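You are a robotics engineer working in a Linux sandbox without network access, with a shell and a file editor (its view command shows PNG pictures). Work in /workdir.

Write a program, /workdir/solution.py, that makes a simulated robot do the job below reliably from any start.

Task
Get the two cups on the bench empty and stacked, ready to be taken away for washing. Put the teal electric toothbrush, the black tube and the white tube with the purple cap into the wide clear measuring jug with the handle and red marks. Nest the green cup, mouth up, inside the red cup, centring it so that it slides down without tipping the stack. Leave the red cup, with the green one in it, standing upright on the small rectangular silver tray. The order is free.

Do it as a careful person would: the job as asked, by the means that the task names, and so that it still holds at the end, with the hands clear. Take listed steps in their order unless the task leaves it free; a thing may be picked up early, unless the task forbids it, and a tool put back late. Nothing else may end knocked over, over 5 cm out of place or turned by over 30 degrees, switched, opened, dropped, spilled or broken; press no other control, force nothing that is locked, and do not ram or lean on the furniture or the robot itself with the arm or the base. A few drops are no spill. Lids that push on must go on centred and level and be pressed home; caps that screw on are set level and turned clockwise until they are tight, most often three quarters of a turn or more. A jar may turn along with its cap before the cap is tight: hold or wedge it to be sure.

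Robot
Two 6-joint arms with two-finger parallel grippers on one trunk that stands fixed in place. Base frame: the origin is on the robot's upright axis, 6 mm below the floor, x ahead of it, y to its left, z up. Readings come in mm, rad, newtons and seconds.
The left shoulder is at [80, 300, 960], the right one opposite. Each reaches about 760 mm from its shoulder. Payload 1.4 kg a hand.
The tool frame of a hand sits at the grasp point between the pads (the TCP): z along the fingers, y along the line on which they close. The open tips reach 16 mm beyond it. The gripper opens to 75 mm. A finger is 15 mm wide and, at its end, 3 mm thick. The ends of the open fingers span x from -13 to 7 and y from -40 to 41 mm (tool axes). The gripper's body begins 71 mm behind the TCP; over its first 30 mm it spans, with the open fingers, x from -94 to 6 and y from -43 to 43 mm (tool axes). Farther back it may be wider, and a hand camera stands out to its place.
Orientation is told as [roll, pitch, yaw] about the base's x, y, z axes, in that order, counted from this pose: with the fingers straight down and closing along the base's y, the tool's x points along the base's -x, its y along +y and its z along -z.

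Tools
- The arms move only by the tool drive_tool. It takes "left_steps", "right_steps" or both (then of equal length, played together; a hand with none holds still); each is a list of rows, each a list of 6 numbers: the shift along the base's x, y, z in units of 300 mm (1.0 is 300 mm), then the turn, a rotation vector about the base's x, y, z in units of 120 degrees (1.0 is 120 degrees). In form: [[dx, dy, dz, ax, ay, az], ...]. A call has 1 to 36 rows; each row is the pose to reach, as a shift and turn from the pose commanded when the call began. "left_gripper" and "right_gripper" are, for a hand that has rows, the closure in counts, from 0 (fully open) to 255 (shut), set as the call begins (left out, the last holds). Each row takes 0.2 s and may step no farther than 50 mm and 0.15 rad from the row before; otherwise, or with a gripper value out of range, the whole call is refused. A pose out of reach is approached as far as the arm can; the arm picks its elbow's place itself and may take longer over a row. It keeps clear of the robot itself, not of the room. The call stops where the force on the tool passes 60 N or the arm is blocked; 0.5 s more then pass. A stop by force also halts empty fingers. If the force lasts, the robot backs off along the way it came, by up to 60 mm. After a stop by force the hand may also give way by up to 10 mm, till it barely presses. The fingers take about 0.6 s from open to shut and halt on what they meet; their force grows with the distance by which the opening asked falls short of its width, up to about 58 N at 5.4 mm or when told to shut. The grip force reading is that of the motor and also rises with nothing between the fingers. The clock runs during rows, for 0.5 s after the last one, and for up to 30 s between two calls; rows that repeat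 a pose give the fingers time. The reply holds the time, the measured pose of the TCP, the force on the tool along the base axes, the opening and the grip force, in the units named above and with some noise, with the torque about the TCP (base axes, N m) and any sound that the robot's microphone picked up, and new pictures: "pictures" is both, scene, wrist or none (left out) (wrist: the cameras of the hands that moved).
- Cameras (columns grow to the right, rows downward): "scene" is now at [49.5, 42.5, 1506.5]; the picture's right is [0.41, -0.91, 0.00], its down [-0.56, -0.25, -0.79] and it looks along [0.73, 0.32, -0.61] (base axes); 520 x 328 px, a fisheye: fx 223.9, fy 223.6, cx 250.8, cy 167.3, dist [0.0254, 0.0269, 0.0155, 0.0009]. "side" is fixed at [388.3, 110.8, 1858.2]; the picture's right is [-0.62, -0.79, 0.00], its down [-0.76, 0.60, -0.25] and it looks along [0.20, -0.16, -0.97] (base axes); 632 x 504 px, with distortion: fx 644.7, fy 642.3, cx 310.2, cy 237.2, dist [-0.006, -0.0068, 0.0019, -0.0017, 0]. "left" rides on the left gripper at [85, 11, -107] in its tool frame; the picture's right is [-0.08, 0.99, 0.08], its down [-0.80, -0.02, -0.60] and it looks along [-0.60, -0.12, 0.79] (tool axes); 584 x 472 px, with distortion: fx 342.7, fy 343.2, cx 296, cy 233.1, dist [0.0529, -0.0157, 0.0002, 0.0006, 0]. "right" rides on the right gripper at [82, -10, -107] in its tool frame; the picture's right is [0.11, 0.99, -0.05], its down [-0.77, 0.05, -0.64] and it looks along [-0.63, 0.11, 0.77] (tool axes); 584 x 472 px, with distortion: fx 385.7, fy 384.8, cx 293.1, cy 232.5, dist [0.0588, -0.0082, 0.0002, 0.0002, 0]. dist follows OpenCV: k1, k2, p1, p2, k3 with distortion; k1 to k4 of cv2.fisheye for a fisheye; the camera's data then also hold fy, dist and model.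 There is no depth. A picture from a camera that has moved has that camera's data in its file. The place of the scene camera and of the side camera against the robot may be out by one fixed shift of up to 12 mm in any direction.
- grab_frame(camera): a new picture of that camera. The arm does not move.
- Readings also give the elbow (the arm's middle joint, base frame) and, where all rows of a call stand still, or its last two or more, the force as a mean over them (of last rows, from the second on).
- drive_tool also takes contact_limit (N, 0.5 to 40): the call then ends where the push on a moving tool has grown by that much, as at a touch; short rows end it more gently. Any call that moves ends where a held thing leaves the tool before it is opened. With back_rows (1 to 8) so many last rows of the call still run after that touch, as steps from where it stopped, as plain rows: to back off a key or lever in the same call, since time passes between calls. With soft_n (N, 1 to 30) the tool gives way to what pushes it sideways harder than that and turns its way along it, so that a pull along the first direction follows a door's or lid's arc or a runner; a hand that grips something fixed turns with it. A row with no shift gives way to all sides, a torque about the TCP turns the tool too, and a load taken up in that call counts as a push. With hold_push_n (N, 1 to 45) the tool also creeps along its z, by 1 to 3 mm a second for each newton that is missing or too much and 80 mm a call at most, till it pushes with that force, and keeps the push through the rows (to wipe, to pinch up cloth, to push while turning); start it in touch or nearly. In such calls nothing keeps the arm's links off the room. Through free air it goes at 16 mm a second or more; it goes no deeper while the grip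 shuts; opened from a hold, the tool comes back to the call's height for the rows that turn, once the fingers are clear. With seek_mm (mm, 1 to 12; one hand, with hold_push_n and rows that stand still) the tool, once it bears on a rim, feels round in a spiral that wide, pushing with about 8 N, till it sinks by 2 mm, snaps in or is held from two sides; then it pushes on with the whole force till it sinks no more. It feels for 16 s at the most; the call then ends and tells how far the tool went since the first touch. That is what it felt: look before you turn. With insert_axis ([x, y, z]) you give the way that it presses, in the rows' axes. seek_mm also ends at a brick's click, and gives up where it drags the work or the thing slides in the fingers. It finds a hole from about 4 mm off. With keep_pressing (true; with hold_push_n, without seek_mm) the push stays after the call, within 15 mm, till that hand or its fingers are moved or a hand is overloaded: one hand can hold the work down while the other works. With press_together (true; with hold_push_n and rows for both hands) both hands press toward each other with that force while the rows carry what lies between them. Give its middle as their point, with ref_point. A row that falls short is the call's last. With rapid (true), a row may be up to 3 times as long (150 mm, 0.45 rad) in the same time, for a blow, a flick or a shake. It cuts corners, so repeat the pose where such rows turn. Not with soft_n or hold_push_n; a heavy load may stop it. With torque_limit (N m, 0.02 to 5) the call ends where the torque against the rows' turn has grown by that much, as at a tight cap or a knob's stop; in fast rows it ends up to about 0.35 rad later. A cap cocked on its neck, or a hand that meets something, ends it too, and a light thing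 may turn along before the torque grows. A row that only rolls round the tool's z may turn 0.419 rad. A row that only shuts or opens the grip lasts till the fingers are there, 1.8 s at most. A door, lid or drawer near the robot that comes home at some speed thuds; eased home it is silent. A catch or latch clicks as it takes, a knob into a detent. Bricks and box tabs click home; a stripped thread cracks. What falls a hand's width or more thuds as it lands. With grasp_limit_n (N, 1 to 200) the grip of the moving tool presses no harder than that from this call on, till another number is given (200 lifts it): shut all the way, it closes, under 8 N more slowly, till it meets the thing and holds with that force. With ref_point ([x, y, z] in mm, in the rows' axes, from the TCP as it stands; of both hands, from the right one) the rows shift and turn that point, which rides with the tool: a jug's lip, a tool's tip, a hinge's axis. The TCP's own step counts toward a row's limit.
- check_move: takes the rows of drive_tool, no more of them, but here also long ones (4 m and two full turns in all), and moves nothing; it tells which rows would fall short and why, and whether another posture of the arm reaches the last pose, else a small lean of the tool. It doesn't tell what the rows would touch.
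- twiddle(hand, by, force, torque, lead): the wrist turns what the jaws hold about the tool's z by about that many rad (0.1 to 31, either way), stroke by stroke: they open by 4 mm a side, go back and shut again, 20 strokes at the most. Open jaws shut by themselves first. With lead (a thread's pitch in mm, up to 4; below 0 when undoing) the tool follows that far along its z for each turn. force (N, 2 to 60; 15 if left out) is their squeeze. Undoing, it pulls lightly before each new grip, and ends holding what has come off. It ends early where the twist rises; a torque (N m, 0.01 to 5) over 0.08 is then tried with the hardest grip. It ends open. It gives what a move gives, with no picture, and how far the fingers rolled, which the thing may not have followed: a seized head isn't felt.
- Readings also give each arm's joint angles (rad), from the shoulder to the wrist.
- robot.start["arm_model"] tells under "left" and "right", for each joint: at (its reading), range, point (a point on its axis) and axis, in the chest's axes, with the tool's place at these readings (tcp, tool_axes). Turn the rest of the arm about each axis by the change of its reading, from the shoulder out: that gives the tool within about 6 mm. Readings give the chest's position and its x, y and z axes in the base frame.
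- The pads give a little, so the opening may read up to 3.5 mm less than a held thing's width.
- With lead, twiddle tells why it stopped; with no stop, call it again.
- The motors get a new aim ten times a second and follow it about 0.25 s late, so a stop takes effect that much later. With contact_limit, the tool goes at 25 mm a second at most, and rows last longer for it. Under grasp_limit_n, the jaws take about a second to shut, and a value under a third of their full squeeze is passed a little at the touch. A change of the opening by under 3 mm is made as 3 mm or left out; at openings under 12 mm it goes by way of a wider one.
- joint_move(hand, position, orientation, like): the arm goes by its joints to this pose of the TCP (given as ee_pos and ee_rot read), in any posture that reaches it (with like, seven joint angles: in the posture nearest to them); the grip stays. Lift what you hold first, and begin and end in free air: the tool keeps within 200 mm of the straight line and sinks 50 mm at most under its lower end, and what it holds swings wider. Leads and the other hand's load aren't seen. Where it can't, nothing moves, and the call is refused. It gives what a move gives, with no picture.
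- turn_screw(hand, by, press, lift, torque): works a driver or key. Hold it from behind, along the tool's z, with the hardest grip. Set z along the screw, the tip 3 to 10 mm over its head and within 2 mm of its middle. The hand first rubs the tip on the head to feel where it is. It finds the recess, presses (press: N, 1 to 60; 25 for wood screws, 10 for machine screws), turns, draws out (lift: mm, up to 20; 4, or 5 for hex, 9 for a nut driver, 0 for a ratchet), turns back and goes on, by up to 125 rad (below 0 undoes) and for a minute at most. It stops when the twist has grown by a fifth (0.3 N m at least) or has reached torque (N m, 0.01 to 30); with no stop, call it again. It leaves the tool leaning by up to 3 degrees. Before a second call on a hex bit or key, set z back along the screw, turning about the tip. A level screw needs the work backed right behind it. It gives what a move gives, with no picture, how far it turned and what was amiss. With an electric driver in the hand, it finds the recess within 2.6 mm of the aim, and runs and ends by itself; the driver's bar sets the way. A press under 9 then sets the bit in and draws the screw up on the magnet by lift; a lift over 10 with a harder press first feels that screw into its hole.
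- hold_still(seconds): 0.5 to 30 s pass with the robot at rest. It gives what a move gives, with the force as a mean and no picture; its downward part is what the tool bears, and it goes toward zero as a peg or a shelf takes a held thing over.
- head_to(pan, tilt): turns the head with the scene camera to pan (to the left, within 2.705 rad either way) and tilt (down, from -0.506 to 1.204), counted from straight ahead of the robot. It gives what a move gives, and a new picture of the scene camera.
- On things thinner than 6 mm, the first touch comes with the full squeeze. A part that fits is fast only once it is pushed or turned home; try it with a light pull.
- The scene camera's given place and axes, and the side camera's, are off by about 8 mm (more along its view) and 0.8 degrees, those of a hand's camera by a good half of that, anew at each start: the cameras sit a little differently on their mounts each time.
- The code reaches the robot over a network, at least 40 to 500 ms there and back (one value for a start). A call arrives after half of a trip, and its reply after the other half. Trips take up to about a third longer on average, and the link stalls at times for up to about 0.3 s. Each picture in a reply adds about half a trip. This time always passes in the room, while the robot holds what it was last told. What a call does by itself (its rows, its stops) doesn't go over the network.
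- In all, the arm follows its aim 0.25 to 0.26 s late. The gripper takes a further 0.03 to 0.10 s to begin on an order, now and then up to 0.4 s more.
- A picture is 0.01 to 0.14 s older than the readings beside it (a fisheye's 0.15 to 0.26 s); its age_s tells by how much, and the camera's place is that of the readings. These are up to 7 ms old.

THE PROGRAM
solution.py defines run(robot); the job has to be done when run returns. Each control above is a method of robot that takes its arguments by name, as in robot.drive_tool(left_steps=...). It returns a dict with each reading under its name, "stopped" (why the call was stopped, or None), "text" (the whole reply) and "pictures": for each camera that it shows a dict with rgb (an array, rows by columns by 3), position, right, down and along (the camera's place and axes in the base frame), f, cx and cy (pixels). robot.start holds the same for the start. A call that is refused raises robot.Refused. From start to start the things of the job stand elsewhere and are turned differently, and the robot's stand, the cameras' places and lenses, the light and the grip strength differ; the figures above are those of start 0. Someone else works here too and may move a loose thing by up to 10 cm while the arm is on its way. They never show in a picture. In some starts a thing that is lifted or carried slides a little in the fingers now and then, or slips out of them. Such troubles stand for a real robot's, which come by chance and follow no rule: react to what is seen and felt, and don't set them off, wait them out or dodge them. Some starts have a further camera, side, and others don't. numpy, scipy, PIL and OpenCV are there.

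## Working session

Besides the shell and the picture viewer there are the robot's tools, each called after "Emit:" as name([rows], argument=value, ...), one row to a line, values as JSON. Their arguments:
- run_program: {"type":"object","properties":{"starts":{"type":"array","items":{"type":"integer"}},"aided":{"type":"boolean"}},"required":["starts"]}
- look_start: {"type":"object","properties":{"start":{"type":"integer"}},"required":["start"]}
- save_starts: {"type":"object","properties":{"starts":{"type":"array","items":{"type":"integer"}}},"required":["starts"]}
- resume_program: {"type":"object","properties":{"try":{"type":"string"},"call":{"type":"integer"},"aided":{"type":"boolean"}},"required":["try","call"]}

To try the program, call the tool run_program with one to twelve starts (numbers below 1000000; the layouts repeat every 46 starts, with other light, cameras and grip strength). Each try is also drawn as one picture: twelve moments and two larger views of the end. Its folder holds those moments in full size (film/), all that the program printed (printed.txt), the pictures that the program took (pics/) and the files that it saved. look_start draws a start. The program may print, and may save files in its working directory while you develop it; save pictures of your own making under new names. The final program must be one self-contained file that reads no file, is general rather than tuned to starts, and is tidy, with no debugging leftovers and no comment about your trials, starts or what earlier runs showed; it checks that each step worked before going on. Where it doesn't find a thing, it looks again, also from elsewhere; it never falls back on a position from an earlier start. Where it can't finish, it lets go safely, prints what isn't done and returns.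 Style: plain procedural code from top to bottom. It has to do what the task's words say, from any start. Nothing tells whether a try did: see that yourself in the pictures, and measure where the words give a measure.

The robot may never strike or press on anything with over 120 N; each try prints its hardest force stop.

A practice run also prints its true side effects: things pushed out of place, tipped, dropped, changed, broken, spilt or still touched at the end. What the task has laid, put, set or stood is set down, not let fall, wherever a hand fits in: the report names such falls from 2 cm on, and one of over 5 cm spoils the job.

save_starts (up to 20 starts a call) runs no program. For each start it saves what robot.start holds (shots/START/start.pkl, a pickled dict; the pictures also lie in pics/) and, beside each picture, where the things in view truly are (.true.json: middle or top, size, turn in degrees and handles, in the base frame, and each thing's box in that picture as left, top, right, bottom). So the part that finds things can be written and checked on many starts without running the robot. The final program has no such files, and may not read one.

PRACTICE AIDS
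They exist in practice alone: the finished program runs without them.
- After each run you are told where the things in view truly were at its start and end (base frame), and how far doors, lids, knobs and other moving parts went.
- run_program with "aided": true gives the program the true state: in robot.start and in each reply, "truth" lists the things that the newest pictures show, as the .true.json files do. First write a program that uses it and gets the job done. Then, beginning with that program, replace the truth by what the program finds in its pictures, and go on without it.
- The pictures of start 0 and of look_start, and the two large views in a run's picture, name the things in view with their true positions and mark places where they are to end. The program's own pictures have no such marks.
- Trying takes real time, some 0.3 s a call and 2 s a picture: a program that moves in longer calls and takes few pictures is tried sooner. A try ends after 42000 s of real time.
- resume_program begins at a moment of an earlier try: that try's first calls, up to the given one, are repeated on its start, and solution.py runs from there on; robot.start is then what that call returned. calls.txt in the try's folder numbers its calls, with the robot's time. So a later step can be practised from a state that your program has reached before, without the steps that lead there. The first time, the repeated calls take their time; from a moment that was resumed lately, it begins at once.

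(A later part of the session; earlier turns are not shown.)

```bash
cd /workdir && wc -l parts/* && cat parts/1_head*
```

```text
  271 parts/1_head.py
   99 parts/2_shapes.py
  182 parts/3_pictures.py
  223 parts/4_find.py
  348 parts/5_plan.py
  143 parts/6_move.py
  429 parts/7_act.py
 1695 total
"""Put the toothbrush and both tubes into the jug, then stack the two cups on the tray.

The hand cameras first survey the bench. That calibrates both arms and locates the things, by fitting
their outlines to the pictures. Then one arm moves a thing at a time while the other arm watches.

Lengths are in mm. A pose is a 4 x 4 matrix in the base frame; a thing's origin is the middle of its foot.
"""
import itertools
from collections import Counter

import cv2
import numpy as np
from scipy.sparse.csgraph import dijkstra
from scipy.spatial import Delaunay, KDTree
from scipy.spatial.transform import Rotation

# ---------------------------------------------------------------- the robot

HANDS = {"left": 1, "right": -1}
OTHER = {"left": "right", "right": "left"}
UPPER_ARM, FOREARM, WRIST_LINK, ELBOW_ZERO = 264.0, 252.3, 74.0, 0.24
WRIST_TO_TCP = np.array([44.0, 0.0, 166.4])
JOINT_LOW = np.array([-2.0, -1.5, 0.45, -1.535, -1.535, -2.055])
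JOINT_HIGH = np.array([2.0, 2.0, 2.9, 1.535, 1.535, 2.055])
# How far the command has to lead each joint against friction, going back and going forth; and against a load.
LEAD = np.radians([[-0.18, -0.8, -0.5, -0.3, -0.28, -0.28], [0.2, 0.5, 0.4, 0.38, 0.3, 0.3]])
LOAD_LEAD = np.radians([0, -0.45, -0.35, -1.1, 0, 0])
BACKLASH = np.radians([0.14, 0.03, 0.01, 0.02, 0.045, 0.03])  # how far each link trails its motor
JOINT_LEVER = np.array([550, 500, 400, 300, 250, 250])  # how far the hand or its load goes per rad
MOST_CORRECTION = 0.15  # by which the robot's own calibration corrects any joint
# The usual errors of the six joints; then, each as a turn and a shift, of the camera's mount and the arm's base.
ERROR_SPREAD = np.array([0.015, 0.008, 0.008, 0.04, 0.035, 0.04, 0.005, 0.005, 0.006, 0.4, 0.3, 0.4,
                         0.0016, 0.001, 0, 0.5, 1, 1.4])
LEAST_MATCHES, LEAST_MEETING = 12, 400  # features in a pair of pictures, and in a good calibration
PAST_FINGERS = 0.22  # how far off a hand camera's axis its view is clear of the fingers
EMPTY_GAP, FULL_GAP, PAD_GIVE = 1.0, 75.0, 3.0
ARM_RADIUS, TRUNK_RADIUS, ARMS_APART = 52.0, 130.0, 42.0

# Poses of the left hand (x, y, z, heading, pitch from straight down, roll); the right hand mirrors them.
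RAISED = (310, 300, 990, 0, 0, 0)
HOME = (365, 290, 1085, -25, 25, 0)
SURVEY = [(320, 380, 1000, 10, 50, 50), (330, 450, 1040, -40, 55, -50), (490, 400, 1200, -35, 58, 68),
          (582, 370, 1137, -22, 45, 61), HOME, (430, 100, 1160, -80, 57, -85), (330, 20, 1000, -30, 55, -85),
          (310, 60, 1010, 25, 52, 0), (350, 80, 1050, 5, 22, 10), (390, 70, 1110, -15, 37, 85)]

# Convex pieces of a finger, as corners (x, z, thickness) in the tool frame.
FINGER = [[(4, 16, 3), (-6, 16, 3), (5, -5, 5), (-23, -5, 5)],
          [(5, -5, 5), (-23, -5, 5), (5, -54, 22), (-70, -54, 22)],
          [(5, -53, 24), (-92, -53, 24), (5, -67, 24), (-92, -67, 24)]]
# The two straight edges of an open finger that the hand's own camera sees against the room.
FINGER_EDGES = np.array([[(-9, 37.5, 12), (-34.2, 37.5, -25)], [(5, 46.7, -12), (5, 61.2, -48)]])

# ---------------------------------------------------------------- the things

BRUSH, BLACK, WHITE = "toothbrush", "black tube", "white tube"
RED, GREEN, JUG, HANDLE, TRAY = "red cup", "green cup", "jug", "jug handle", "tray"
CONTENTS, TUBES, CUPS, CLEAR = (WHITE, BRUSH, BLACK), (WHITE, BLACK), (RED, GREEN), (JUG, HANDLE, TRAY)
CONTAINERS = (GREEN, RED, JUG, TRAY)
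THINGS = (RED, GREEN, BLACK, BRUSH, WHITE, JUG, TRAY)
SEATS = {WHITE: JUG, BRUSH: JUG, BLACK: JUG, RED: TRAY, GREEN: RED}  # what goes where, in the order of the work
SURE = {RED: 0.25, GREEN: 0.21, BLACK: 0.25, BRUSH: 0.25, WHITE: 0.25, JUG: 0.33, TRAY: 0.38}  # least score of a fit
COLOURS = ["red", "green", "teal", "black", "white", "purple"]

# Cross-sections from the foot up: height, half length, half width, colour above that height.
SECTIONS = {
    GREEN: [(0, 28, 28, "green"), (2, 29, 29, "green"), (85, 34.3, 34.3, None)],
    RED: [(0, 34.5, 34.5, "red"), (2, 35.6, 35.6, "red"), (95, 38.4, 38.4, None)],
    BRUSH: [(0, 14.5, 14.5, "teal"), (108, 14.2, 14.2, "teal"), (134, 8.7, 8.7, "teal"), (141, 4, 4, "teal"),
            (193, 3.3, 3.3, "white"), (198, 6, 6, "white"), (207, 5, 5, None)],
    BLACK: [(0, 19, 19, "black"), (25, 20, 20, "black"), (80, 21.8, 16, "black"), (190, 28.6, 0.9, None)],
    WHITE: [(0, 16, 16, "purple"), (17, 17, 17, "white"), (40, 18, 16.8, "white"), (70, 20.2, 13.4, "white"),
            (100, 22.5, 7.8, "white"), (126, 24.3, 1.5, None)],
    JUG: [(0, 49.3, 49.3, None), (145, 57, 57, None)],
    HANDLE: [(30, 5, 9, None), (120, 5, 9, None)],
    TRAY: [(0, 75, 43.5, None), (12.5, 73, 44, None)],
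}
HANDLE_REACH, BRUSH_HEAD = 94.5, 193.0
WALL = {GREEN: 3.0, RED: 3.0, JUG: 5.0, TRAY: 3.0}
FLOOR = {GREEN: 5.0, RED: 5.0, JUG: 5.0, TRAY: 3.0}
CLUTTER = 0.27  # how much of a jug's walls chance edges may seem to show
SEARCH_AREA, CELL = (420, 820, -520, 460), 2.5
BENCH_HEIGHTS = range(780, 870, 10)

# Height, heading and cost of each grip. A tube's thin end would be crushed by its faces, so it is taken by its edges.
GRIPS = {WHITE: [(110, 90, 0), (117, 90, 1), (76, 0, 0), (90, 0, 3)],
         BLACK: [(155, 90, 0), (175, 90, 0.5), (135, 0, 0), (158, 0, 0.5)],
         BRUSH: [(153, 0, 0), (163, 0, 0), (178, 0, 0)]}
BITE = {WHITE: 0.0, BLACK: 4.0, BRUSH: 0.0}  # how far the TCP goes past the thing's axis
PINCH_DEPTH = {RED: 18.0, GREEN: 12.0}  # how far the fingers reach below a cup's rim
GRIP_FORCE = {WHITE: 15, BLACK: 20, BRUSH: 25, RED: 35, GREEN: 35}
TOUCH_FORCE, FIRM_FORCE = 1, 8
SQUEEZE = 0.11  # the share of its width by which a soft thing may be squeezed after the touch
GRASP_SPARE, RELEASE_SPARE = 22.0, 9.0  # how much wider than the thing the fingers open
OVER_RIM = {WHITE: 20, BLACK: 20, BRUSH: 20, RED: 24, GREEN: 32}  # how high a thing is carried over a rim
FALLS = {WHITE: range(0, 31, 5), GREEN: range(12, 36, 2)}  # what may be left to slide where the fingers don't fit in
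SEATED = {RED: 20.0, GREEN: 8.0}  # how far above its seat a cup may seem to be
STOP_COST = 4.0  # of setting a thing down on its way, to take it anew
PATIENCE = 10  # failed steps after which a thing is given up
FAR = 50  # gaps beyond this all count alike

UP = np.array([0.0, 0.0, 1.0])

arms = {}  # per hand: its readings, its commanded pose, its calibration and what it holds
poses = {}  # per thing: where it was last seen
unsure = set()  # the things that have to be sought anew
troubles = Counter()  # per thing: how often a step with it has failed
false_alarms = Counter()  # per thing: how often, since the last grasp, it was missed and then found in its place
room = {}  # the height of the bench, and how far it is known to extend


class Trouble(Exception):
    """A step did not work."""


# ---------------------------------------------------------------- poses

def shift(offset):
    offset = np.asarray(offset, float)
    pose = np.tile(np.eye(4), offset.shape[:-1] + (1, 1))
    pose[..., :3, 3] = offset
    return pose


def turn(axis, angle):
    i, j = {"x": (1, 2), "y": (2, 0), "z": (0, 1)}[axis]
    pose = np.tile(np.eye(4), np.shape(angle) + (1, 1))
    pose[..., i, i] = pose[..., j, j] = np.cos(angle)
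    pose[..., j, i] = np.sin(angle)
    pose[..., i, j] = -np.sin(angle)
    return pose


def apply(pose, points):
    return points @ np.swapaxes(pose[..., :3, :3], -1, -2) + pose[..., None, :3, 3]


def nudged(pose, step):
    """The pose turned about its own origin by step[:3] and shifted by step[3:], in base axes."""
    moved = shift(pose[:3, 3] + step[3:6])
    moved[:3, :3] = Rotation.from_rotvec(step[:3]).as_matrix() @ pose[:3, :3]
    return moved


def step_between(start, end):
    return np.r_[Rotation.from_matrix(end[:3, :3] @ start[:3, :3].T).as_rotvec(), end[:3, 3] - start[:3, 3]]


def norm(vectors):
    return np.linalg.norm(vectors, axis=-1)


def unit(vectors):
    return vectors / (norm(vectors)[..., None] + 1e-9)


def distance(pose, other):
    return norm(pose[..., :3, 3] - other[..., :3, 3])


def on_axis(pose, z):
    """The point at this height on a thing's axis, or those at several."""
    return pose[:3, 3] + np.multiply.outer(z, pose[:3, 2])


def tilt(pose):
    return np.degrees(np.arccos(np.clip(pose[..., 2, 2], -1, 1)))


def pointing(heading, pitch, roll=0.0):
    """A tool attitude, from angles in degrees."""
    return turn("z", np.radians(heading)) @ turn("y", np.pi - np.radians(pitch)) @ turn("z", np.radians(roll))


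# ---------------------------------------------------------------- kinematics

def chain(hand, joints):
    """Shoulder, elbow, end of the forearm and wrist centre, and the pose of the tool."""
    q = np.moveaxis(joints, -1, 0)
    out = np.stack([np.cos(q[0]), np.sin(q[0]), 0 * q[0]], -1)
    points = [[60, 300 * HANDS[hand], 960] + 20 * out]
    slopes = [q[1], q[1] + q[2] - ELBOW_ZERO, q[1] + q[2] + q[3]]
    for length, slope in zip((UPPER_ARM, FOREARM, WRIST_LINK), slopes):
        slope = np.asarray(slope)[..., None]
        points.append(points[-1] + length * (np.sin(slope) * out + np.cos(slope) * [0, 0, 1]))
    attitude = turn("z", q[0]) @ turn("y", slopes[2]) @ turn("x", q[4]) @ turn("z", q[5])
    return np.stack(points, -2), shift(points[-1]) @ attitude @ shift(WRIST_TO_TCP)


def forward(hand, joints):
    return chain(hand, joints)[1]


def inverse(hand, pose):
    """Joints for a tool pose. Out of reach, the elbow comes out straighter than its limit."""
    wrist = (pose @ shift(-WRIST_TO_TCP))[..., :3, 3] - [60, 300 * HANDS[hand], 960]
    heading = np.arctan2(wrist[..., 1], wrist[..., 0])
    local = turn("z", -heading) @ pose
    slope = np.arctan2(local[..., 0, 2], local[..., 2, 2]) % (2 * np.pi)
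    out = np.hypot(wrist[..., 0], wrist[..., 1]) - 20 - WRIST_LINK * np.sin(slope)
    up = wrist[..., 2] - WRIST_LINK * np.cos(slope)
    bend = np.arccos(np.clip((out ** 2 + up ** 2 - UPPER_ARM ** 2 - FOREARM ** 2) / (2 * UPPER_ARM * FOREARM), -1, 1))
    shoulder = np.arctan2(out, up) - np.arctan2(FOREARM * np.sin(bend), UPPER_ARM + FOREARM * np.cos(bend))
    return np.stack([heading, shoulder, bend + ELBOW_ZERO, slope - shoulder - bend - ELBOW_ZERO,
                     -np.arcsin(np.clip(local[..., 1, 2], -1, 1)), np.arctan2(local[..., 1, 0], local[..., 1, 1])], -1)


def joint_room(joints):
    """The least angle to a joint's limit; 150 mm of spare reach count as one rad."""
    bends = np.cos((JOINT_LOW[2] - ELBOW_ZERO) / 2) - np.cos((joints[..., 2] - ELBOW_ZERO) / 2)
    return np.minimum(np.minimum(joints - JOINT_LOW, JOINT_HIGH - joints).min(-1), (UPPER_ARM + FOREARM) * bends / 150)


def joint_error(hand, joints):
    """The calibrated offsets of the joints, and their sag under the arm's own weight."""
    slope = joints[..., 1:4].sum(-1)
    sag = np.zeros(joints.shape)
    sag[..., 1] = 0.45 + 0.17 * np.sin(joints[..., 1])
    sag[..., 2] = 0.9 - 0.23 * joints[..., 2]
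    sag[..., 3] = 0.43 * np.sin(slope) - 0.25 * joints[..., 3]
    sag[..., 4] = 0.5 * np.cos(slope) * np.sin(joints[..., 4])
    return arms[hand]["errors"][:6] + np.radians(sag)


def base_pose(hand, errors):
    """The robot's own calibration acts like a move of the arm's base that puts the TCP right round its rest pose."""
    rest = shift([400, 300 * HANDS[hand], 890])
    corners = box(*[(-70, 70)] * 3)
    joints = inverse(hand, rest @ shift(corners) @ pointing(0, 0))
    reached = forward(hand, joints + joint_error(hand, joints))[:, :3, 3]
    correction = Rotation.align_vectors(corners, reached - reached.mean(0))[0].as_rotvec()
    return nudged(rest, errors + [*correction, 0, 0, 0]) @ shift(-reached.mean(0))


def set_errors(hand, errors):
    arms[hand]["errors"] = errors
    arms[hand]["base"] = base_pose(hand, errors[12:])


def true_joints(hand, joints, way=0):
    """The true joint angles at these readings; way is the direction in which each joint moved last.

    The move of the base is made by the joints, in proportion to a small one, and falls short when the arm is stretched.
    """
    joints = joints + joint_error(hand, joints) - BACKLASH * way
    small_move = np.eye(4) + (arms[hand]["base"] - np.eye(4)) / 1000
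    correction = 1000 * (inverse(hand, small_move @ forward(hand, joints)) - joints)
    return joints + correction / np.maximum(np.abs(correction).max(-1, keepdims=True) / MOST_CORRECTION, 1)


def tool_at(hand, joints, way=0):
    return forward(hand, true_joints(hand, joints, way))


def tool_now(hand):
    return tool_at(hand, arms[hand]["joints"], arms[hand]["way"])


def joints_for(hand, pose, rounds=4):
    """The readings at which the tool truly has this pose."""
    joints = wanted = inverse(hand, pose)
    for _ in range(rounds):
        joints = joints + wanted - true_joints(hand, joints)
    return joints


def posture(hand, named):
    x, y, z, heading, pitch, roll = named
    side = HANDS[hand]
    return inverse(hand, shift([x, side * y, z]) @ pointing(side * heading, pitch, side * roll))
```

```bash
cd /workdir && cat parts/7_act.py
```

```text
# ---------------------------------------------------------------- keeping track of the things

def snap(robot, hand):
    return make_view(hand, robot.grab_frame(camera=hand)["pictures"][hand])


def look(robot, hands=HANDS):
    return [situate(develop(snap(robot, hand))) for hand in hands]


def upright(name, pose):
    """The upright pose with the same middle."""
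    foot = on_axis(pose, height(name) / 2) - height(name) / 2 * UP
    return shift(foot) @ turn("z", np.arctan2(pose[1, 0], pose[0, 0]))


def fit_resting(name, starts, views, slide):
    """Fit a thing that is not held. It is taken to stand upright unless leaning fits clearly better."""
    rise = green_rise(views) if name == GREEN and RED not in unsure else None
    if rise is not None:
        return poses[RED] @ shift((FLOOR[RED] + rise) * UP), 1.0
    pose, score = best_fit(name, starts, views, resting_freedom(name, slide, 0 if name in CLEAR else slide))
    if score and name not in CLEAR and tilt(pose) < 15:
        plumb, plumb_score = best_fit(name, [upright(name, pose), upright(name, starts[0])], views,
                                      resting_freedom(name, slide))
        if plumb_score > 0.85 * score:
            pose, score = plumb, plumb_score
    return pose, score * (1.4 if score and container_at(name, pose) == JUG else 1)  # the jug's wall dims the colours


def locate(name, views, area):
    """Seek a thing all over an area: standing or, unless it is plainly found so, leaning or lying."""
    z = room["bench"] + (5 if name in (BRUSH, BLACK) else 0)
    starts = search(name, views, standing(name, z), area) + ([poses[name]] if name in poses else [])
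    pose, score = fit_resting(name, starts, views, 6)
    for attitudes in [leaning(z + 8)] * (name in CONTENTS) + [lying(name)] * (name not in CLEAR):
        if score < SURE[name] + 0.15:
            starts = [start @ turn("z", spin) for start in search(name, views, attitudes, area, 3)
                      for spin in ((0, 1, 2) if name in TUBES else (0,))]
            pose, score = max((pose, score), fit_resting(name, starts, views, 8), key=lambda result: result[1])
    if score > SURE[name]:
        if name in poses and distance(pose, poses[name]) > 10:
            unsure.update(other for other in loose() if other in poses and container_at(other, poses[other]) == name)
        elif name in poses:
            false_alarms[name] += 1
        poses[name] = pose
        unsure.discard(name)
        if name == JUG:
            poses[HANDLE] = find_handle(views)


def survey(robot):
    """Calibrate the arms from a round of pictures by each, and find the bench and the things in them."""
    views = []
    for hand, arm in arms.items():
        own = []
        for named in SURVEY:
            swing(robot, hand, [posture(hand, named)])
            own.append(snap(robot, hand))
        swing(robot, hand, [posture(hand, HOME)])
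        arm["gains"] = white_balance(own)
        views += [develop(view) for view in own]
        arm["camera_offset"] = find_camera_offset(own)
        arm["mount"] = camera_mount(own[0])
    if calibrate(views) < LEAST_MEETING:
        raise Trouble("the arms can't be calibrated")
    views = [situate(view) for view in views]
    starts = [start for z in BENCH_HEIGHTS for start in search(RED, views[::2], standing(RED, z), SEARCH_AREA, 1)]
    pose, score = best_fit(RED, starts, views, resting_freedom(RED, 10, rise=10))
    if score < SURE[RED]:
        raise Trouble(f"the {RED} can't be found")
    room["bench"] = pose[2, 3]
    for name in THINGS:
        locate(name, views, SEARCH_AREA)
    room["feet"] = np.concatenate([apply(poses[name], ring(name, 0, 8))[:, :2] for name in others(HANDLE)])
    room["front"] = room["feet"][:, 0].min()


def watch(robot, hand, name, pose, coming=(), eyes=()):
    """Bring one arm to view after view of a thing at this pose, out of the way of the other arm's coming postures."""
    corners = [arms[OTHER[hand]]["joints"], *coming]
    other_joints = np.concatenate([np.linspace(a, b, 6) for a, b in zip(corners, corners[1:] + corners[-1:])])
    routes = (route(hand, joints) for joints in viewpoints(hand, name, pose, other_joints, eyes))
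    for postures in itertools.islice((postures for postures in routes if postures is not None), 2):
        swing(robot, hand, postures)
        yield look(robot, [hand])[0]


def look_round(robot, name):
    """Views of the place where a thing was last seen, from several sides, by the hands that are free."""
    views = []
    for hand in HANDS:
        if not arms[hand]["held"] and name in poses:
            views += watch(robot, hand, name, poses[name], eyes=[view["pose"][:3, 3] for view in views])
    return views


def look_everywhere(robot):
    """Views of the whole bench by the hands that are free, from higher up each time."""
    views = []
    for hand, named in itertools.product(HANDS, SURVEY):
        joints = posture(hand, np.add(named, np.array([-8, 0, 12, 0, -2, 0]) * min(troubles.total() + 1, 5)))
        postures = None if arms[hand]["held"] or joint_room(joints) < 0.03 else route(hand, joints)
        if postures is not None:
            swing(robot, hand, postures)
            views += look(robot, [hand])
    return views


def surroundings(name):
    return np.repeat(poses[name][:2, 3], 2) + [-160, 160, -160, 160]


def find_again(robot, name):
    """Look for a thing round where it was, and then everywhere."""
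    views = []
    if name in poses:
        views = look(robot) + look_round(robot, name)
        check_things(views)
        area = surroundings(name)
        for other in THINGS:
            if other in unsure:
                locate(other, views, area)
    if name in unsure:
        locate(name, views + look_everywhere(robot), SEARCH_AREA)
    if name in unsure:
        troubles[name] += 2
        raise Trouble(f"the {name} can't be found")


def shown_length(name, views):
    """How much of a thing's outline these views show."""
    found = [measure_outline(name, poses[name], view, cover(view, name), 0) for view in views]
    return sum(one[4] for one in found if one)


def loose():
    """The things that are neither held nor given up."""
    return [name for name in THINGS if troubles[name] < PATIENCE and all(arm["held"] != name for arm in arms.values())]


def check_things(views, wanted=()):
    """Mark the things that are not where they were. The wanted ones must show, and their poses are refitted."""
    for name in loose():
        if name not in unsure and (name in wanted or shown_length(name, views) > 300):
            pose, score = fit_resting(name, [poses[name]], views, 2.5)
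            if name in wanted and name in CLEAR:  # chance edges can make it seem to be still there
                starts = search(name, views, standing(name, room["bench"]), surroundings(name))
                rival, rival_score = fit_resting(name, starts, views, 6)
                if rival_score > score + 0.12 or rival_score > score + 0.04 and distance(rival, pose) > 20:
                    pose, score = rival, rival_score
            moved = distance(pose, poses[name]) > (18 if name == JUG else 12)
            if moved or score < SURE[name] * 0.85 ** (min(false_alarms[name], 3) + (name not in wanted)):
                unsure.add(name)
            elif name in wanted:
                if name == JUG:
                    poses[HANDLE] = pose @ np.linalg.inv(poses[JUG]) @ poses[HANDLE]
                poses[name] = pose


def confirm(views, wanted=()):
    check_things(views, wanted)
    missing = [name for name in loose() if name in unsure]
    if missing:
        raise Trouble("not seen where expected: " + ", ".join(missing))


# ---------------------------------------------------------------- the job

def arrive(robot, hand, tools, name, pose):
    """Bring a hand to the first of these tool poses, and take pictures of a thing at this pose with both hands."""
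    postures = joints_for(hand, np.array(tools))
    eye = (tools[0] @ arms[hand]["mount"])[:3, 3]
    watched = watch(robot, OTHER[hand], name, pose, [*postures, postures[0]], [eye])
    before = next(watched, None)
    if before is None:
        raise Trouble(f"the {OTHER[hand]} arm finds no place to watch from")
    confirm([before])
    travel(robot, hand, postures[0])
    return look(robot) + list(watched)


def grasp(robot, hand, name, width):
    """Close the fingers on a thing of this width. The white tube is squeezed a little, and no more if it is soft."""
    arm = arms[hand]
    if name == WHITE:
        set_fingers(robot, hand, 0, TOUCH_FORCE)
        set_fingers(robot, hand, (1 - SQUEEZE) * arm["gap"], GRIP_FORCE[name])
    if name != WHITE or arm["force"] > FIRM_FORCE:
        set_fingers(robot, hand, 0, GRIP_FORCE[name])
    if is_empty(hand, name) or not width - 25 < arm["gap"] < width + 15:
        unsure.add(name)
        raise Trouble(f"the fingers missed the {name}")
    arm["give"] = np.clip(width - PAD_GIVE - arm["gap"], 0, SQUEEZE * width)


def pick_up(robot, name, plan):
    """Take hold of a thing and lift it clear."""
    hand, hold, width = plan["hand"], plan["hold"], plan["width"]
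    arm = arms[hand]
    planned = poses[name] @ hold
    set_fingers(robot, hand, opening(width, GRASP_SPARE))
    tools = [standoff(name, planned), planned, lifted(hand, name, poses[name]) @ hold]
    confirm(arrive(robot, hand, tools, name, poses[name]), [name])
    glide(robot, hand, standoff(name, poses[name] @ hold, 0.55))
    settle(robot, hand, 2)
    confirm(look(robot), [name])
    glide(robot, hand, poses[name] @ hold, 10)
    if not settle(robot, hand):
        unsure.add(name)
        raise Trouble(f"the {hand} hand can't get at the {name}")
    grasp(robot, hand, name, width)
    arm.update(held=name, hold=np.linalg.inv(poses[name]) @ tool_now(hand), stop=plan["stop"], lead=LEAD + LOAD_LEAD,
               taken=tool_now(hand), raised=lifted(hand, name, poses[name]) @ hold)
    false_alarms.clear()
    glide(robot, hand, arm["raised"])
    settle(robot, hand, 5)
    check_hold(hand, look(robot), 0.05)


def check_hold(hand, views, margin):
    """Refit how the held thing sits in the hand, if that betters the score by the margin. Tells whether it does."""
    arm = arms[hand]
    name, tool = arm["held"], tool_now(hand)
    old_score = fit(name, poses[name], views, np.zeros((1, 6)))[1]
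    slips = [(0, 0)] if old_score > SURE[name] + 0.2 else itertools.product((0, -0.12, 0.12, -0.25, 0.25), (0, 10))
    starts = [shift(-sunk * UP) @ tool @ turn("y", angle) @ np.linalg.inv(arm["hold"]) for angle, sunk in slips]
    pose, score = best_fit(name, starts, views, held_freedom(poses[name], tool))
    hold = np.linalg.inv(pose) @ tool
    if score < max(SURE[name], old_score + margin) or on_axis(hold, 14)[2] > height(name) + 3:
        return False
    poses[name], arm["hold"] = pose, hold
    return True


def came_along(hand, name, views):
    """Whether a thing that was let go has stayed with the hand."""
    carried = tool_now(hand) @ np.linalg.inv(arms[hand]["hold"])
    stayed = fit_resting(name, [poses[name]], views, 2.5)[1]
    return stayed < SURE[name] < fit(name, carried, views, held_freedom(carried, tool_now(hand)))[1]


def let_go(robot, hand):
    """Leave the held thing where it is. A tube whose thin end clings to a finger is pushed off against its seat."""
    name, tool = arms[hand]["held"], tool_now(hand)
    unload(hand)
    back_out(robot, hand)
    if name in TUBES and came_along(hand, name, look(robot)):
        for depth in (0, 20):
            glide(robot, hand, shift(-depth * UP) @ tool, 8)
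        back_out(robot, hand)
    open_wide(robot, hand)


def put_back(robot, hand):
    """Return the held thing to where it was taken from."""
    arm = arms[hand]
    travel(robot, hand, joints_for(hand, arm["raised"]))
    settle(robot, hand)
    glide(robot, hand, arm["taken"], 8)
    unsure.add(arm["held"])
    let_go(robot, hand)


def choose_target(robot, hand):
    """Where to let go of the held thing: at its planned stop or its place, or else at any free spot."""
    arm = arms[hand]
    name = arm["held"]
    for targets in (arm["stop"], goals(name), stops_at(name, shift(free_spots(name)))):
        if targets and len(targets[0]):
            cost, target = best_place(name, hand, arm["hold"], arm["gap"] + arm["give"], *targets)
            if np.isfinite(cost):
                return target
    put_back(robot, hand)
    raise Trouble(f"the {name} can't be set down as it is held")


def lower(robot, hand, target):
    """Line the held thing up over its target, and lower it there in stages, checking that it goes in."""
    arm = arms[hand]
    name = arm["held"]
    hover, seat = lifted(hand, name, target), container_at(name, target)
    travel(robot, hand, joints_for(hand, hover @ arm["hold"]))
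    for pose, tolerance in ((shift(-8 * UP) @ hover, 1.2), (nudged(hover, step_between(hover, target) * 0.4), 2),
                            (shift(6 * UP) @ target, 2)):
        for _ in range(2):
            glide(robot, hand, pose @ arm["hold"])
            free = settle(robot, hand, tolerance)
            views = look(robot)
            slid = check_hold(hand, views, 0.1)
            check_things(views)
            if not free or distance(poses[name], pose) > 15 or seat in unsure:
                glide(robot, hand, lifted(hand, name, poses[name]) @ arm["hold"] if container_at(name, poses[name])
                      else hover @ arm["hold"])
                raise Trouble(f"the {name} doesn't go in")
            if not slid:
                break
    glide(robot, hand, shift((0 if name in FALLS and seat else -2) * UP) @ target @ arm["hold"], 5)


def ease_in(robot, hand, target):
    """Loosen the fingers so that the green cup slides home. Where it sticks, take it again and twist it a little."""
    arm = arms[hand]
    width, loaded = arm["gap"], arm["lead"]
    for _ in range(4):
        arm["lead"] = LEAD
        set_fingers(robot, hand, opening(width, RELEASE_SPARE))
        if not green_sticks(look(robot)):
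            break
        glide(robot, hand, shift(3 * UP) @ target @ arm["hold"])
        settle(robot, hand)
        set_fingers(robot, hand, 0, GRIP_FORCE[GREEN])
        if arm["gap"] > width + 2:  # the fingers have caught the red rim too
            target = shift(3 * UP) @ target
            continue
        arm["lead"] = loaded
        twisted = target @ turn("z", np.radians([-15, 15]))
        twisted = twisted[joint_room(joints_for(hand, twisted @ arm["hold"])).argmax()]
        for pose in (shift(20 * UP) @ target, shift(20 * UP) @ twisted, twisted):
            settle(robot, hand, 2)
            glide(robot, hand, pose @ arm["hold"], 8)
        target = twisted


def put_down(robot, hand):
    """Carry the held thing over its place, look at both anew, set it down and check that it stays."""
    arm = arms[hand]
    name = arm["held"]
    planned = choose_target(robot, hand)
    seat, hover = container_at(name, planned), lifted(hand, name, planned)
    views = arrive(robot, hand, [hover @ arm["hold"], planned @ arm["hold"]], name, shift(-50 * UP) @ hover)
    check_hold(hand, views, -0.02)
    confirm(views, [seat] + [other for other in CONTENTS if seat == JUG and is_done(other)])
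    target = choose_target(robot, hand)
    if distance(planned, target) < 60:
        lower(robot, hand, target)
        if seat == RED:
            ease_in(robot, hand, target)
        let_go(robot, hand)
        check_things(look(robot), [name, RED] if seat == RED else [name])


def attempt(name, step, *arguments):
    """Try a step, and count a failure against the named thing. Tells whether it worked."""
    try:
        step(*arguments)
    except Trouble as trouble:
        troubles[name] += 1
        print("Trouble:", trouble)
        return False
    return True


def can_be_done(name):
    """Whether a thing and its seat are still in play; the cups have to be empty, and the red one in place first."""
    if name in CUPS and any(other in poses and container_at(other, poses[other]) == name for other in SEATS):
        return False
    return max(troubles[name], troubles[SEATS[name]]) < PATIENCE and (name != GREEN or is_done(RED))


def next_step(robot):
    """Do the next step of the job. Tells whether there was one."""
    for hand, arm in arms.items():
        if not arm["held"] and arm["gap"] < FULL_GAP - 3:
            if attempt(hand, back_out, robot, hand):
                attempt(hand, open_wide, robot, hand)
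    for name in loose():
        if name in unsure:
            attempt(name, find_again, robot, name)
            return True
    for hand, arm in arms.items():
        if arm["held"]:
            attempt(arm["held"], put_down if can_be_done(arm["held"]) else put_back, robot, hand)
            return troubles[arm["held"]] < 2 * PATIENCE
    for name in SEATS:
        if can_be_done(name) and not is_done(name):
            plan = plan_move(name)
            if np.isfinite(plan["cost"]):
                troubles[name] += 0.5  # so that nothing is carried to and fro for ever
                attempt(name, pick_up, robot, name, plan)
                return True
    return False


def inspect(robot):
    """Look at the jug and the cups from several sides, and mark what isn't where it should be."""
    for group in ((JUG, *CONTENTS), (RED, GREEN, TRAY)):
        check_things(look_round(robot, group[0]), group)


def begin(robot):
    """Lift both hands well above the bench, and survey it."""
    for named, hand in itertools.product((RAISED, HOME), HANDS):
        swing(robot, hand, [posture(hand, named)])
    survey(robot)


def finish(robot):
    """Inspect the work, and take both hands clear. Each gets two turns, since one may be in the other's way."""
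    for _ in range(3):
        inspected = attempt("bench", inspect, robot)
        for hand in (*HANDS, *HANDS):
            postures = route(hand, posture(hand, HOME))
            if postures is not None:
                attempt(hand, swing, robot, hand, postures)
        if inspected:
            break


def run(robot):
    for record in (poses, troubles, false_alarms, room):
        record.clear()
    unsure.update(THINGS)
    for hand in HANDS:
        arms[hand] = {"way": np.zeros(6), "push": np.zeros(6), "lead": LEAD, "held": None, "give": 0}
        set_errors(hand, np.zeros(len(ERROR_SPREAD)))
    read(robot.start)
    for hand, arm in arms.items():
        arm.update(goal=arm["joints"], aim=forward(hand, arm["joints"]))

    while "bench" not in room and troubles["bench"] < 3:
        attempt("bench", begin, robot)
    while "bench" in room and next_step(robot):
        while next_step(robot):
            pass
        finish(robot)

    undone = [f"the {name} in the {seat}" for name, seat in SEATS.items() if name in unsure or not is_done(name)]
    print("Not done: " + ", ".join(undone) if undone else "Done.")
```

```bash
cd /workdir && cat parts/6_move.py
```

```text
# ---------------------------------------------------------------- moving

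def read(reply):
    for hand, arm in arms.items():
        told = shift(reply[f"{hand}_ee_pos"])
        told[:3, :3] = Rotation.from_euler("xyz", reply[f"{hand}_ee_rot"]).as_matrix() * [-1, 1, -1]
        arm.update(joints=inverse(hand, told), gap=reply[f"{hand}_finger_gap"], force=reply[f"{hand}_grip_force"])
        if arm["held"]:
            poses[arm["held"]] = tool_now(hand) @ np.linalg.inv(arm["hold"])


def is_empty(hand, name):
    """Whether the fingers that were closed on this thing have nothing between them."""
    return arms[hand]["gap"] < EMPTY_GAP or name == WHITE and arms[hand]["force"] < TOUCH_FORCE / 2


def unload(hand):
    """Note that a hand's thing has left it, and now rests on what was below it."""
    name = arms[hand]["held"]
    arms[hand].update(held=None, lead=LEAD)
    poses[name][2, 3] = room["bench"]
    seat = container_at(name, poses[name])
    if seat:
        poses[name][2, 3] = poses[seat][2, 3] + FLOOR[seat]


def drive(robot, hand, path, **options):
    """Send an arm through these joint readings, one to a row, and check that it got through with its load."""
    arm = arms[hand]
    for first in range(0, len(path), 36):
        rows, began = [], arm["aim"]
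        for joints in path[first:first + 36]:
            for state in ("way", "push"):
                arm[state] = np.clip(arm[state] + (joints - arm["goal"]) / 0.003, -1, 1)
            lead = ((1 - arm["push"]) * arm["lead"][0] + (1 + arm["push"]) * arm["lead"][1]) / 2
            arm["goal"], arm["aim"] = joints, forward(hand, joints + lead)
            step = step_between(began, arm["aim"])
            rows.append(np.r_[step[3:] / 300, np.degrees(step[:3]) / 120].tolist())
        try:
            reply = robot.drive_tool(**{f"{hand}_steps": rows}, **options)
        except robot.Refused as refusal:
            arm.update(goal=arm["joints"], aim=began)
            raise Trouble(f"the {hand} arm: {refusal}") from refusal
        read(reply)
        stopped = reply["stopped"] or ("out of reach" if "out of reach" in reply["text"] else "")
        if stopped:
            arm.update(goal=arm["joints"], aim=forward(hand, arm["joints"]))
        for holder in HANDS:
            name = arms[holder]["held"]
            if name and (is_empty(holder, name) or "left the tool" in stopped):
                unload(holder)
                unsure.add(name)
                raise Trouble(f"the {name} slipped out of the fingers")
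        if stopped:
            raise Trouble(f"the {hand} arm: {stopped}")


def eased(start, end, speed):
    """Shares of the way between two postures, one to a row, with a soft start and end; speed is in mm a row."""
    count = 3 + int(1.6 * norm((end - start) * JOINT_LEVER) / speed)
    return (1 - np.cos(np.linspace(0, np.pi, count)[1:, None])) / 2


def swing(robot, hand, postures):
    """Go by the joints through these postures, which lie in free air."""
    arm = arms[hand]
    corners = [arm["goal"], *postures]
    speed = 24 if arm["held"] else 27
    path = [start + (end - start) * eased(start, end, speed) for start, end in zip(corners, corners[1:])]
    drive(robot, hand, [*np.concatenate(path), corners[-1], corners[-1]])
    miss = step_between(forward(hand, arm["goal"]), forward(hand, arm["joints"]))
    if norm(miss[3:]) > 9 and not arm["held"]:  # a stop has left the robot's command elsewhere than reckoned
        arm["aim"] = nudged(arm["aim"], 0.8 * miss)
        drive(robot, hand, [arm["goal"]] * 3)


def travel(robot, hand, goal):
    """Go to a posture round whatever is in the way."""
    postures = route(hand, goal)
    if postures is None:
        raise Trouble(f"the {hand} arm finds no free way")
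    swing(robot, hand, postures)


def settle(robot, hand, tolerance=1.2):
    """Correct the command until the soft joints have got to their goal. Tells whether they are free to get there."""
    arm = arms[hand]
    point, lead = np.linalg.inv(arm["hold"]) if arm["held"] else np.eye(4), arm["lead"]
    for tries in range(8):
        wanted, reached = forward(hand, arm["goal"]), forward(hand, arm["joints"])
        off, sags = distance(wanted @ point, reached @ point), reached[2, 3] < wanted[2, 3] - 3
        if off < tolerance + 0.2 * tries or off > (50 if sags else 20) or tries == 7:
            break
        miss = np.clip(arm["goal"] - arm["joints"], -0.01 * (1 + sags), 0.01 * (1 + sags))
        arm["lead"] = arm["lead"] + 0.6 * miss * [ramp(-arm["push"], -2, 1), ramp(arm["push"], -2, 1)]
        arm["push"] = np.where(np.abs(miss) * JOINT_LEVER > 0.7, np.sign(miss), arm["push"] / 2)
        drive(robot, hand, [arm["goal"]] * 3)
    if off > 7 and not sags:
        arm["lead"] = 0.7 * lead + 0.3 * LEAD
    return off <= 7


def straight_path(hand, tool, speed=14):
    start = tool_at(hand, arms[hand]["goal"])
    shares = eased(arms[hand]["goal"], joints_for(hand, tool), speed)
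    return joints_for(hand, np.array([nudged(start, step) for step in shares * step_between(start, tool)]))


def glide(robot, hand, tool, speed=14):
    """Take the tool to this pose along a straight line."""
    path = straight_path(hand, tool, speed)
    if joint_room(path).min() < -0.02:
        raise Trouble(f"the {hand} arm can't reach")
    drive(robot, hand, [*path, path[-1], path[-1]])


def set_fingers(robot, hand, gap, force=200):
    if abs(gap - arms[hand]["gap"]) > 2:
        counts = round(255 * (1 - gap / FULL_GAP))
        drive(robot, hand, [arms[hand]["goal"]] * 11, grasp_limit_n=force, **{f"{hand}_gripper": counts})


def back_out(robot, hand):
    """Loosen a hand's fingers, and take it out of the tight place where it worked."""
    arm = arms[hand]
    set_fingers(robot, hand, opening(arm["gap"] + arm["give"], RELEASE_SPARE))
    arm["give"] = 0
    tool = tool_now(hand)
    paths = [straight_path(hand, shift(up * UP) @ tool @ shift(-back * UP))
             for back, up in ((60, 0), (55, 20), (40, 40), (20, 55), (0, 60), (30, 0))]
    paths = [path for path in paths if joint_room(path[2:]).min() > -0.02]
    if paths:
        gaps = [arm_clearance(hand, path, arms[OTHER[hand]]["joints"]) for path in paths]
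        drive(robot, hand, paths[np.argmin([np.exp(-gap / 5).mean() for gap in gaps])])


def open_wide(robot, hand):
    points, radii = hand_balls(FULL_GAP)
    if clearance(apply(tool_now(hand), points), radii, poses) < 6:
        travel(robot, hand, posture(hand, HOME))
    set_fingers(robot, hand, FULL_GAP)
```

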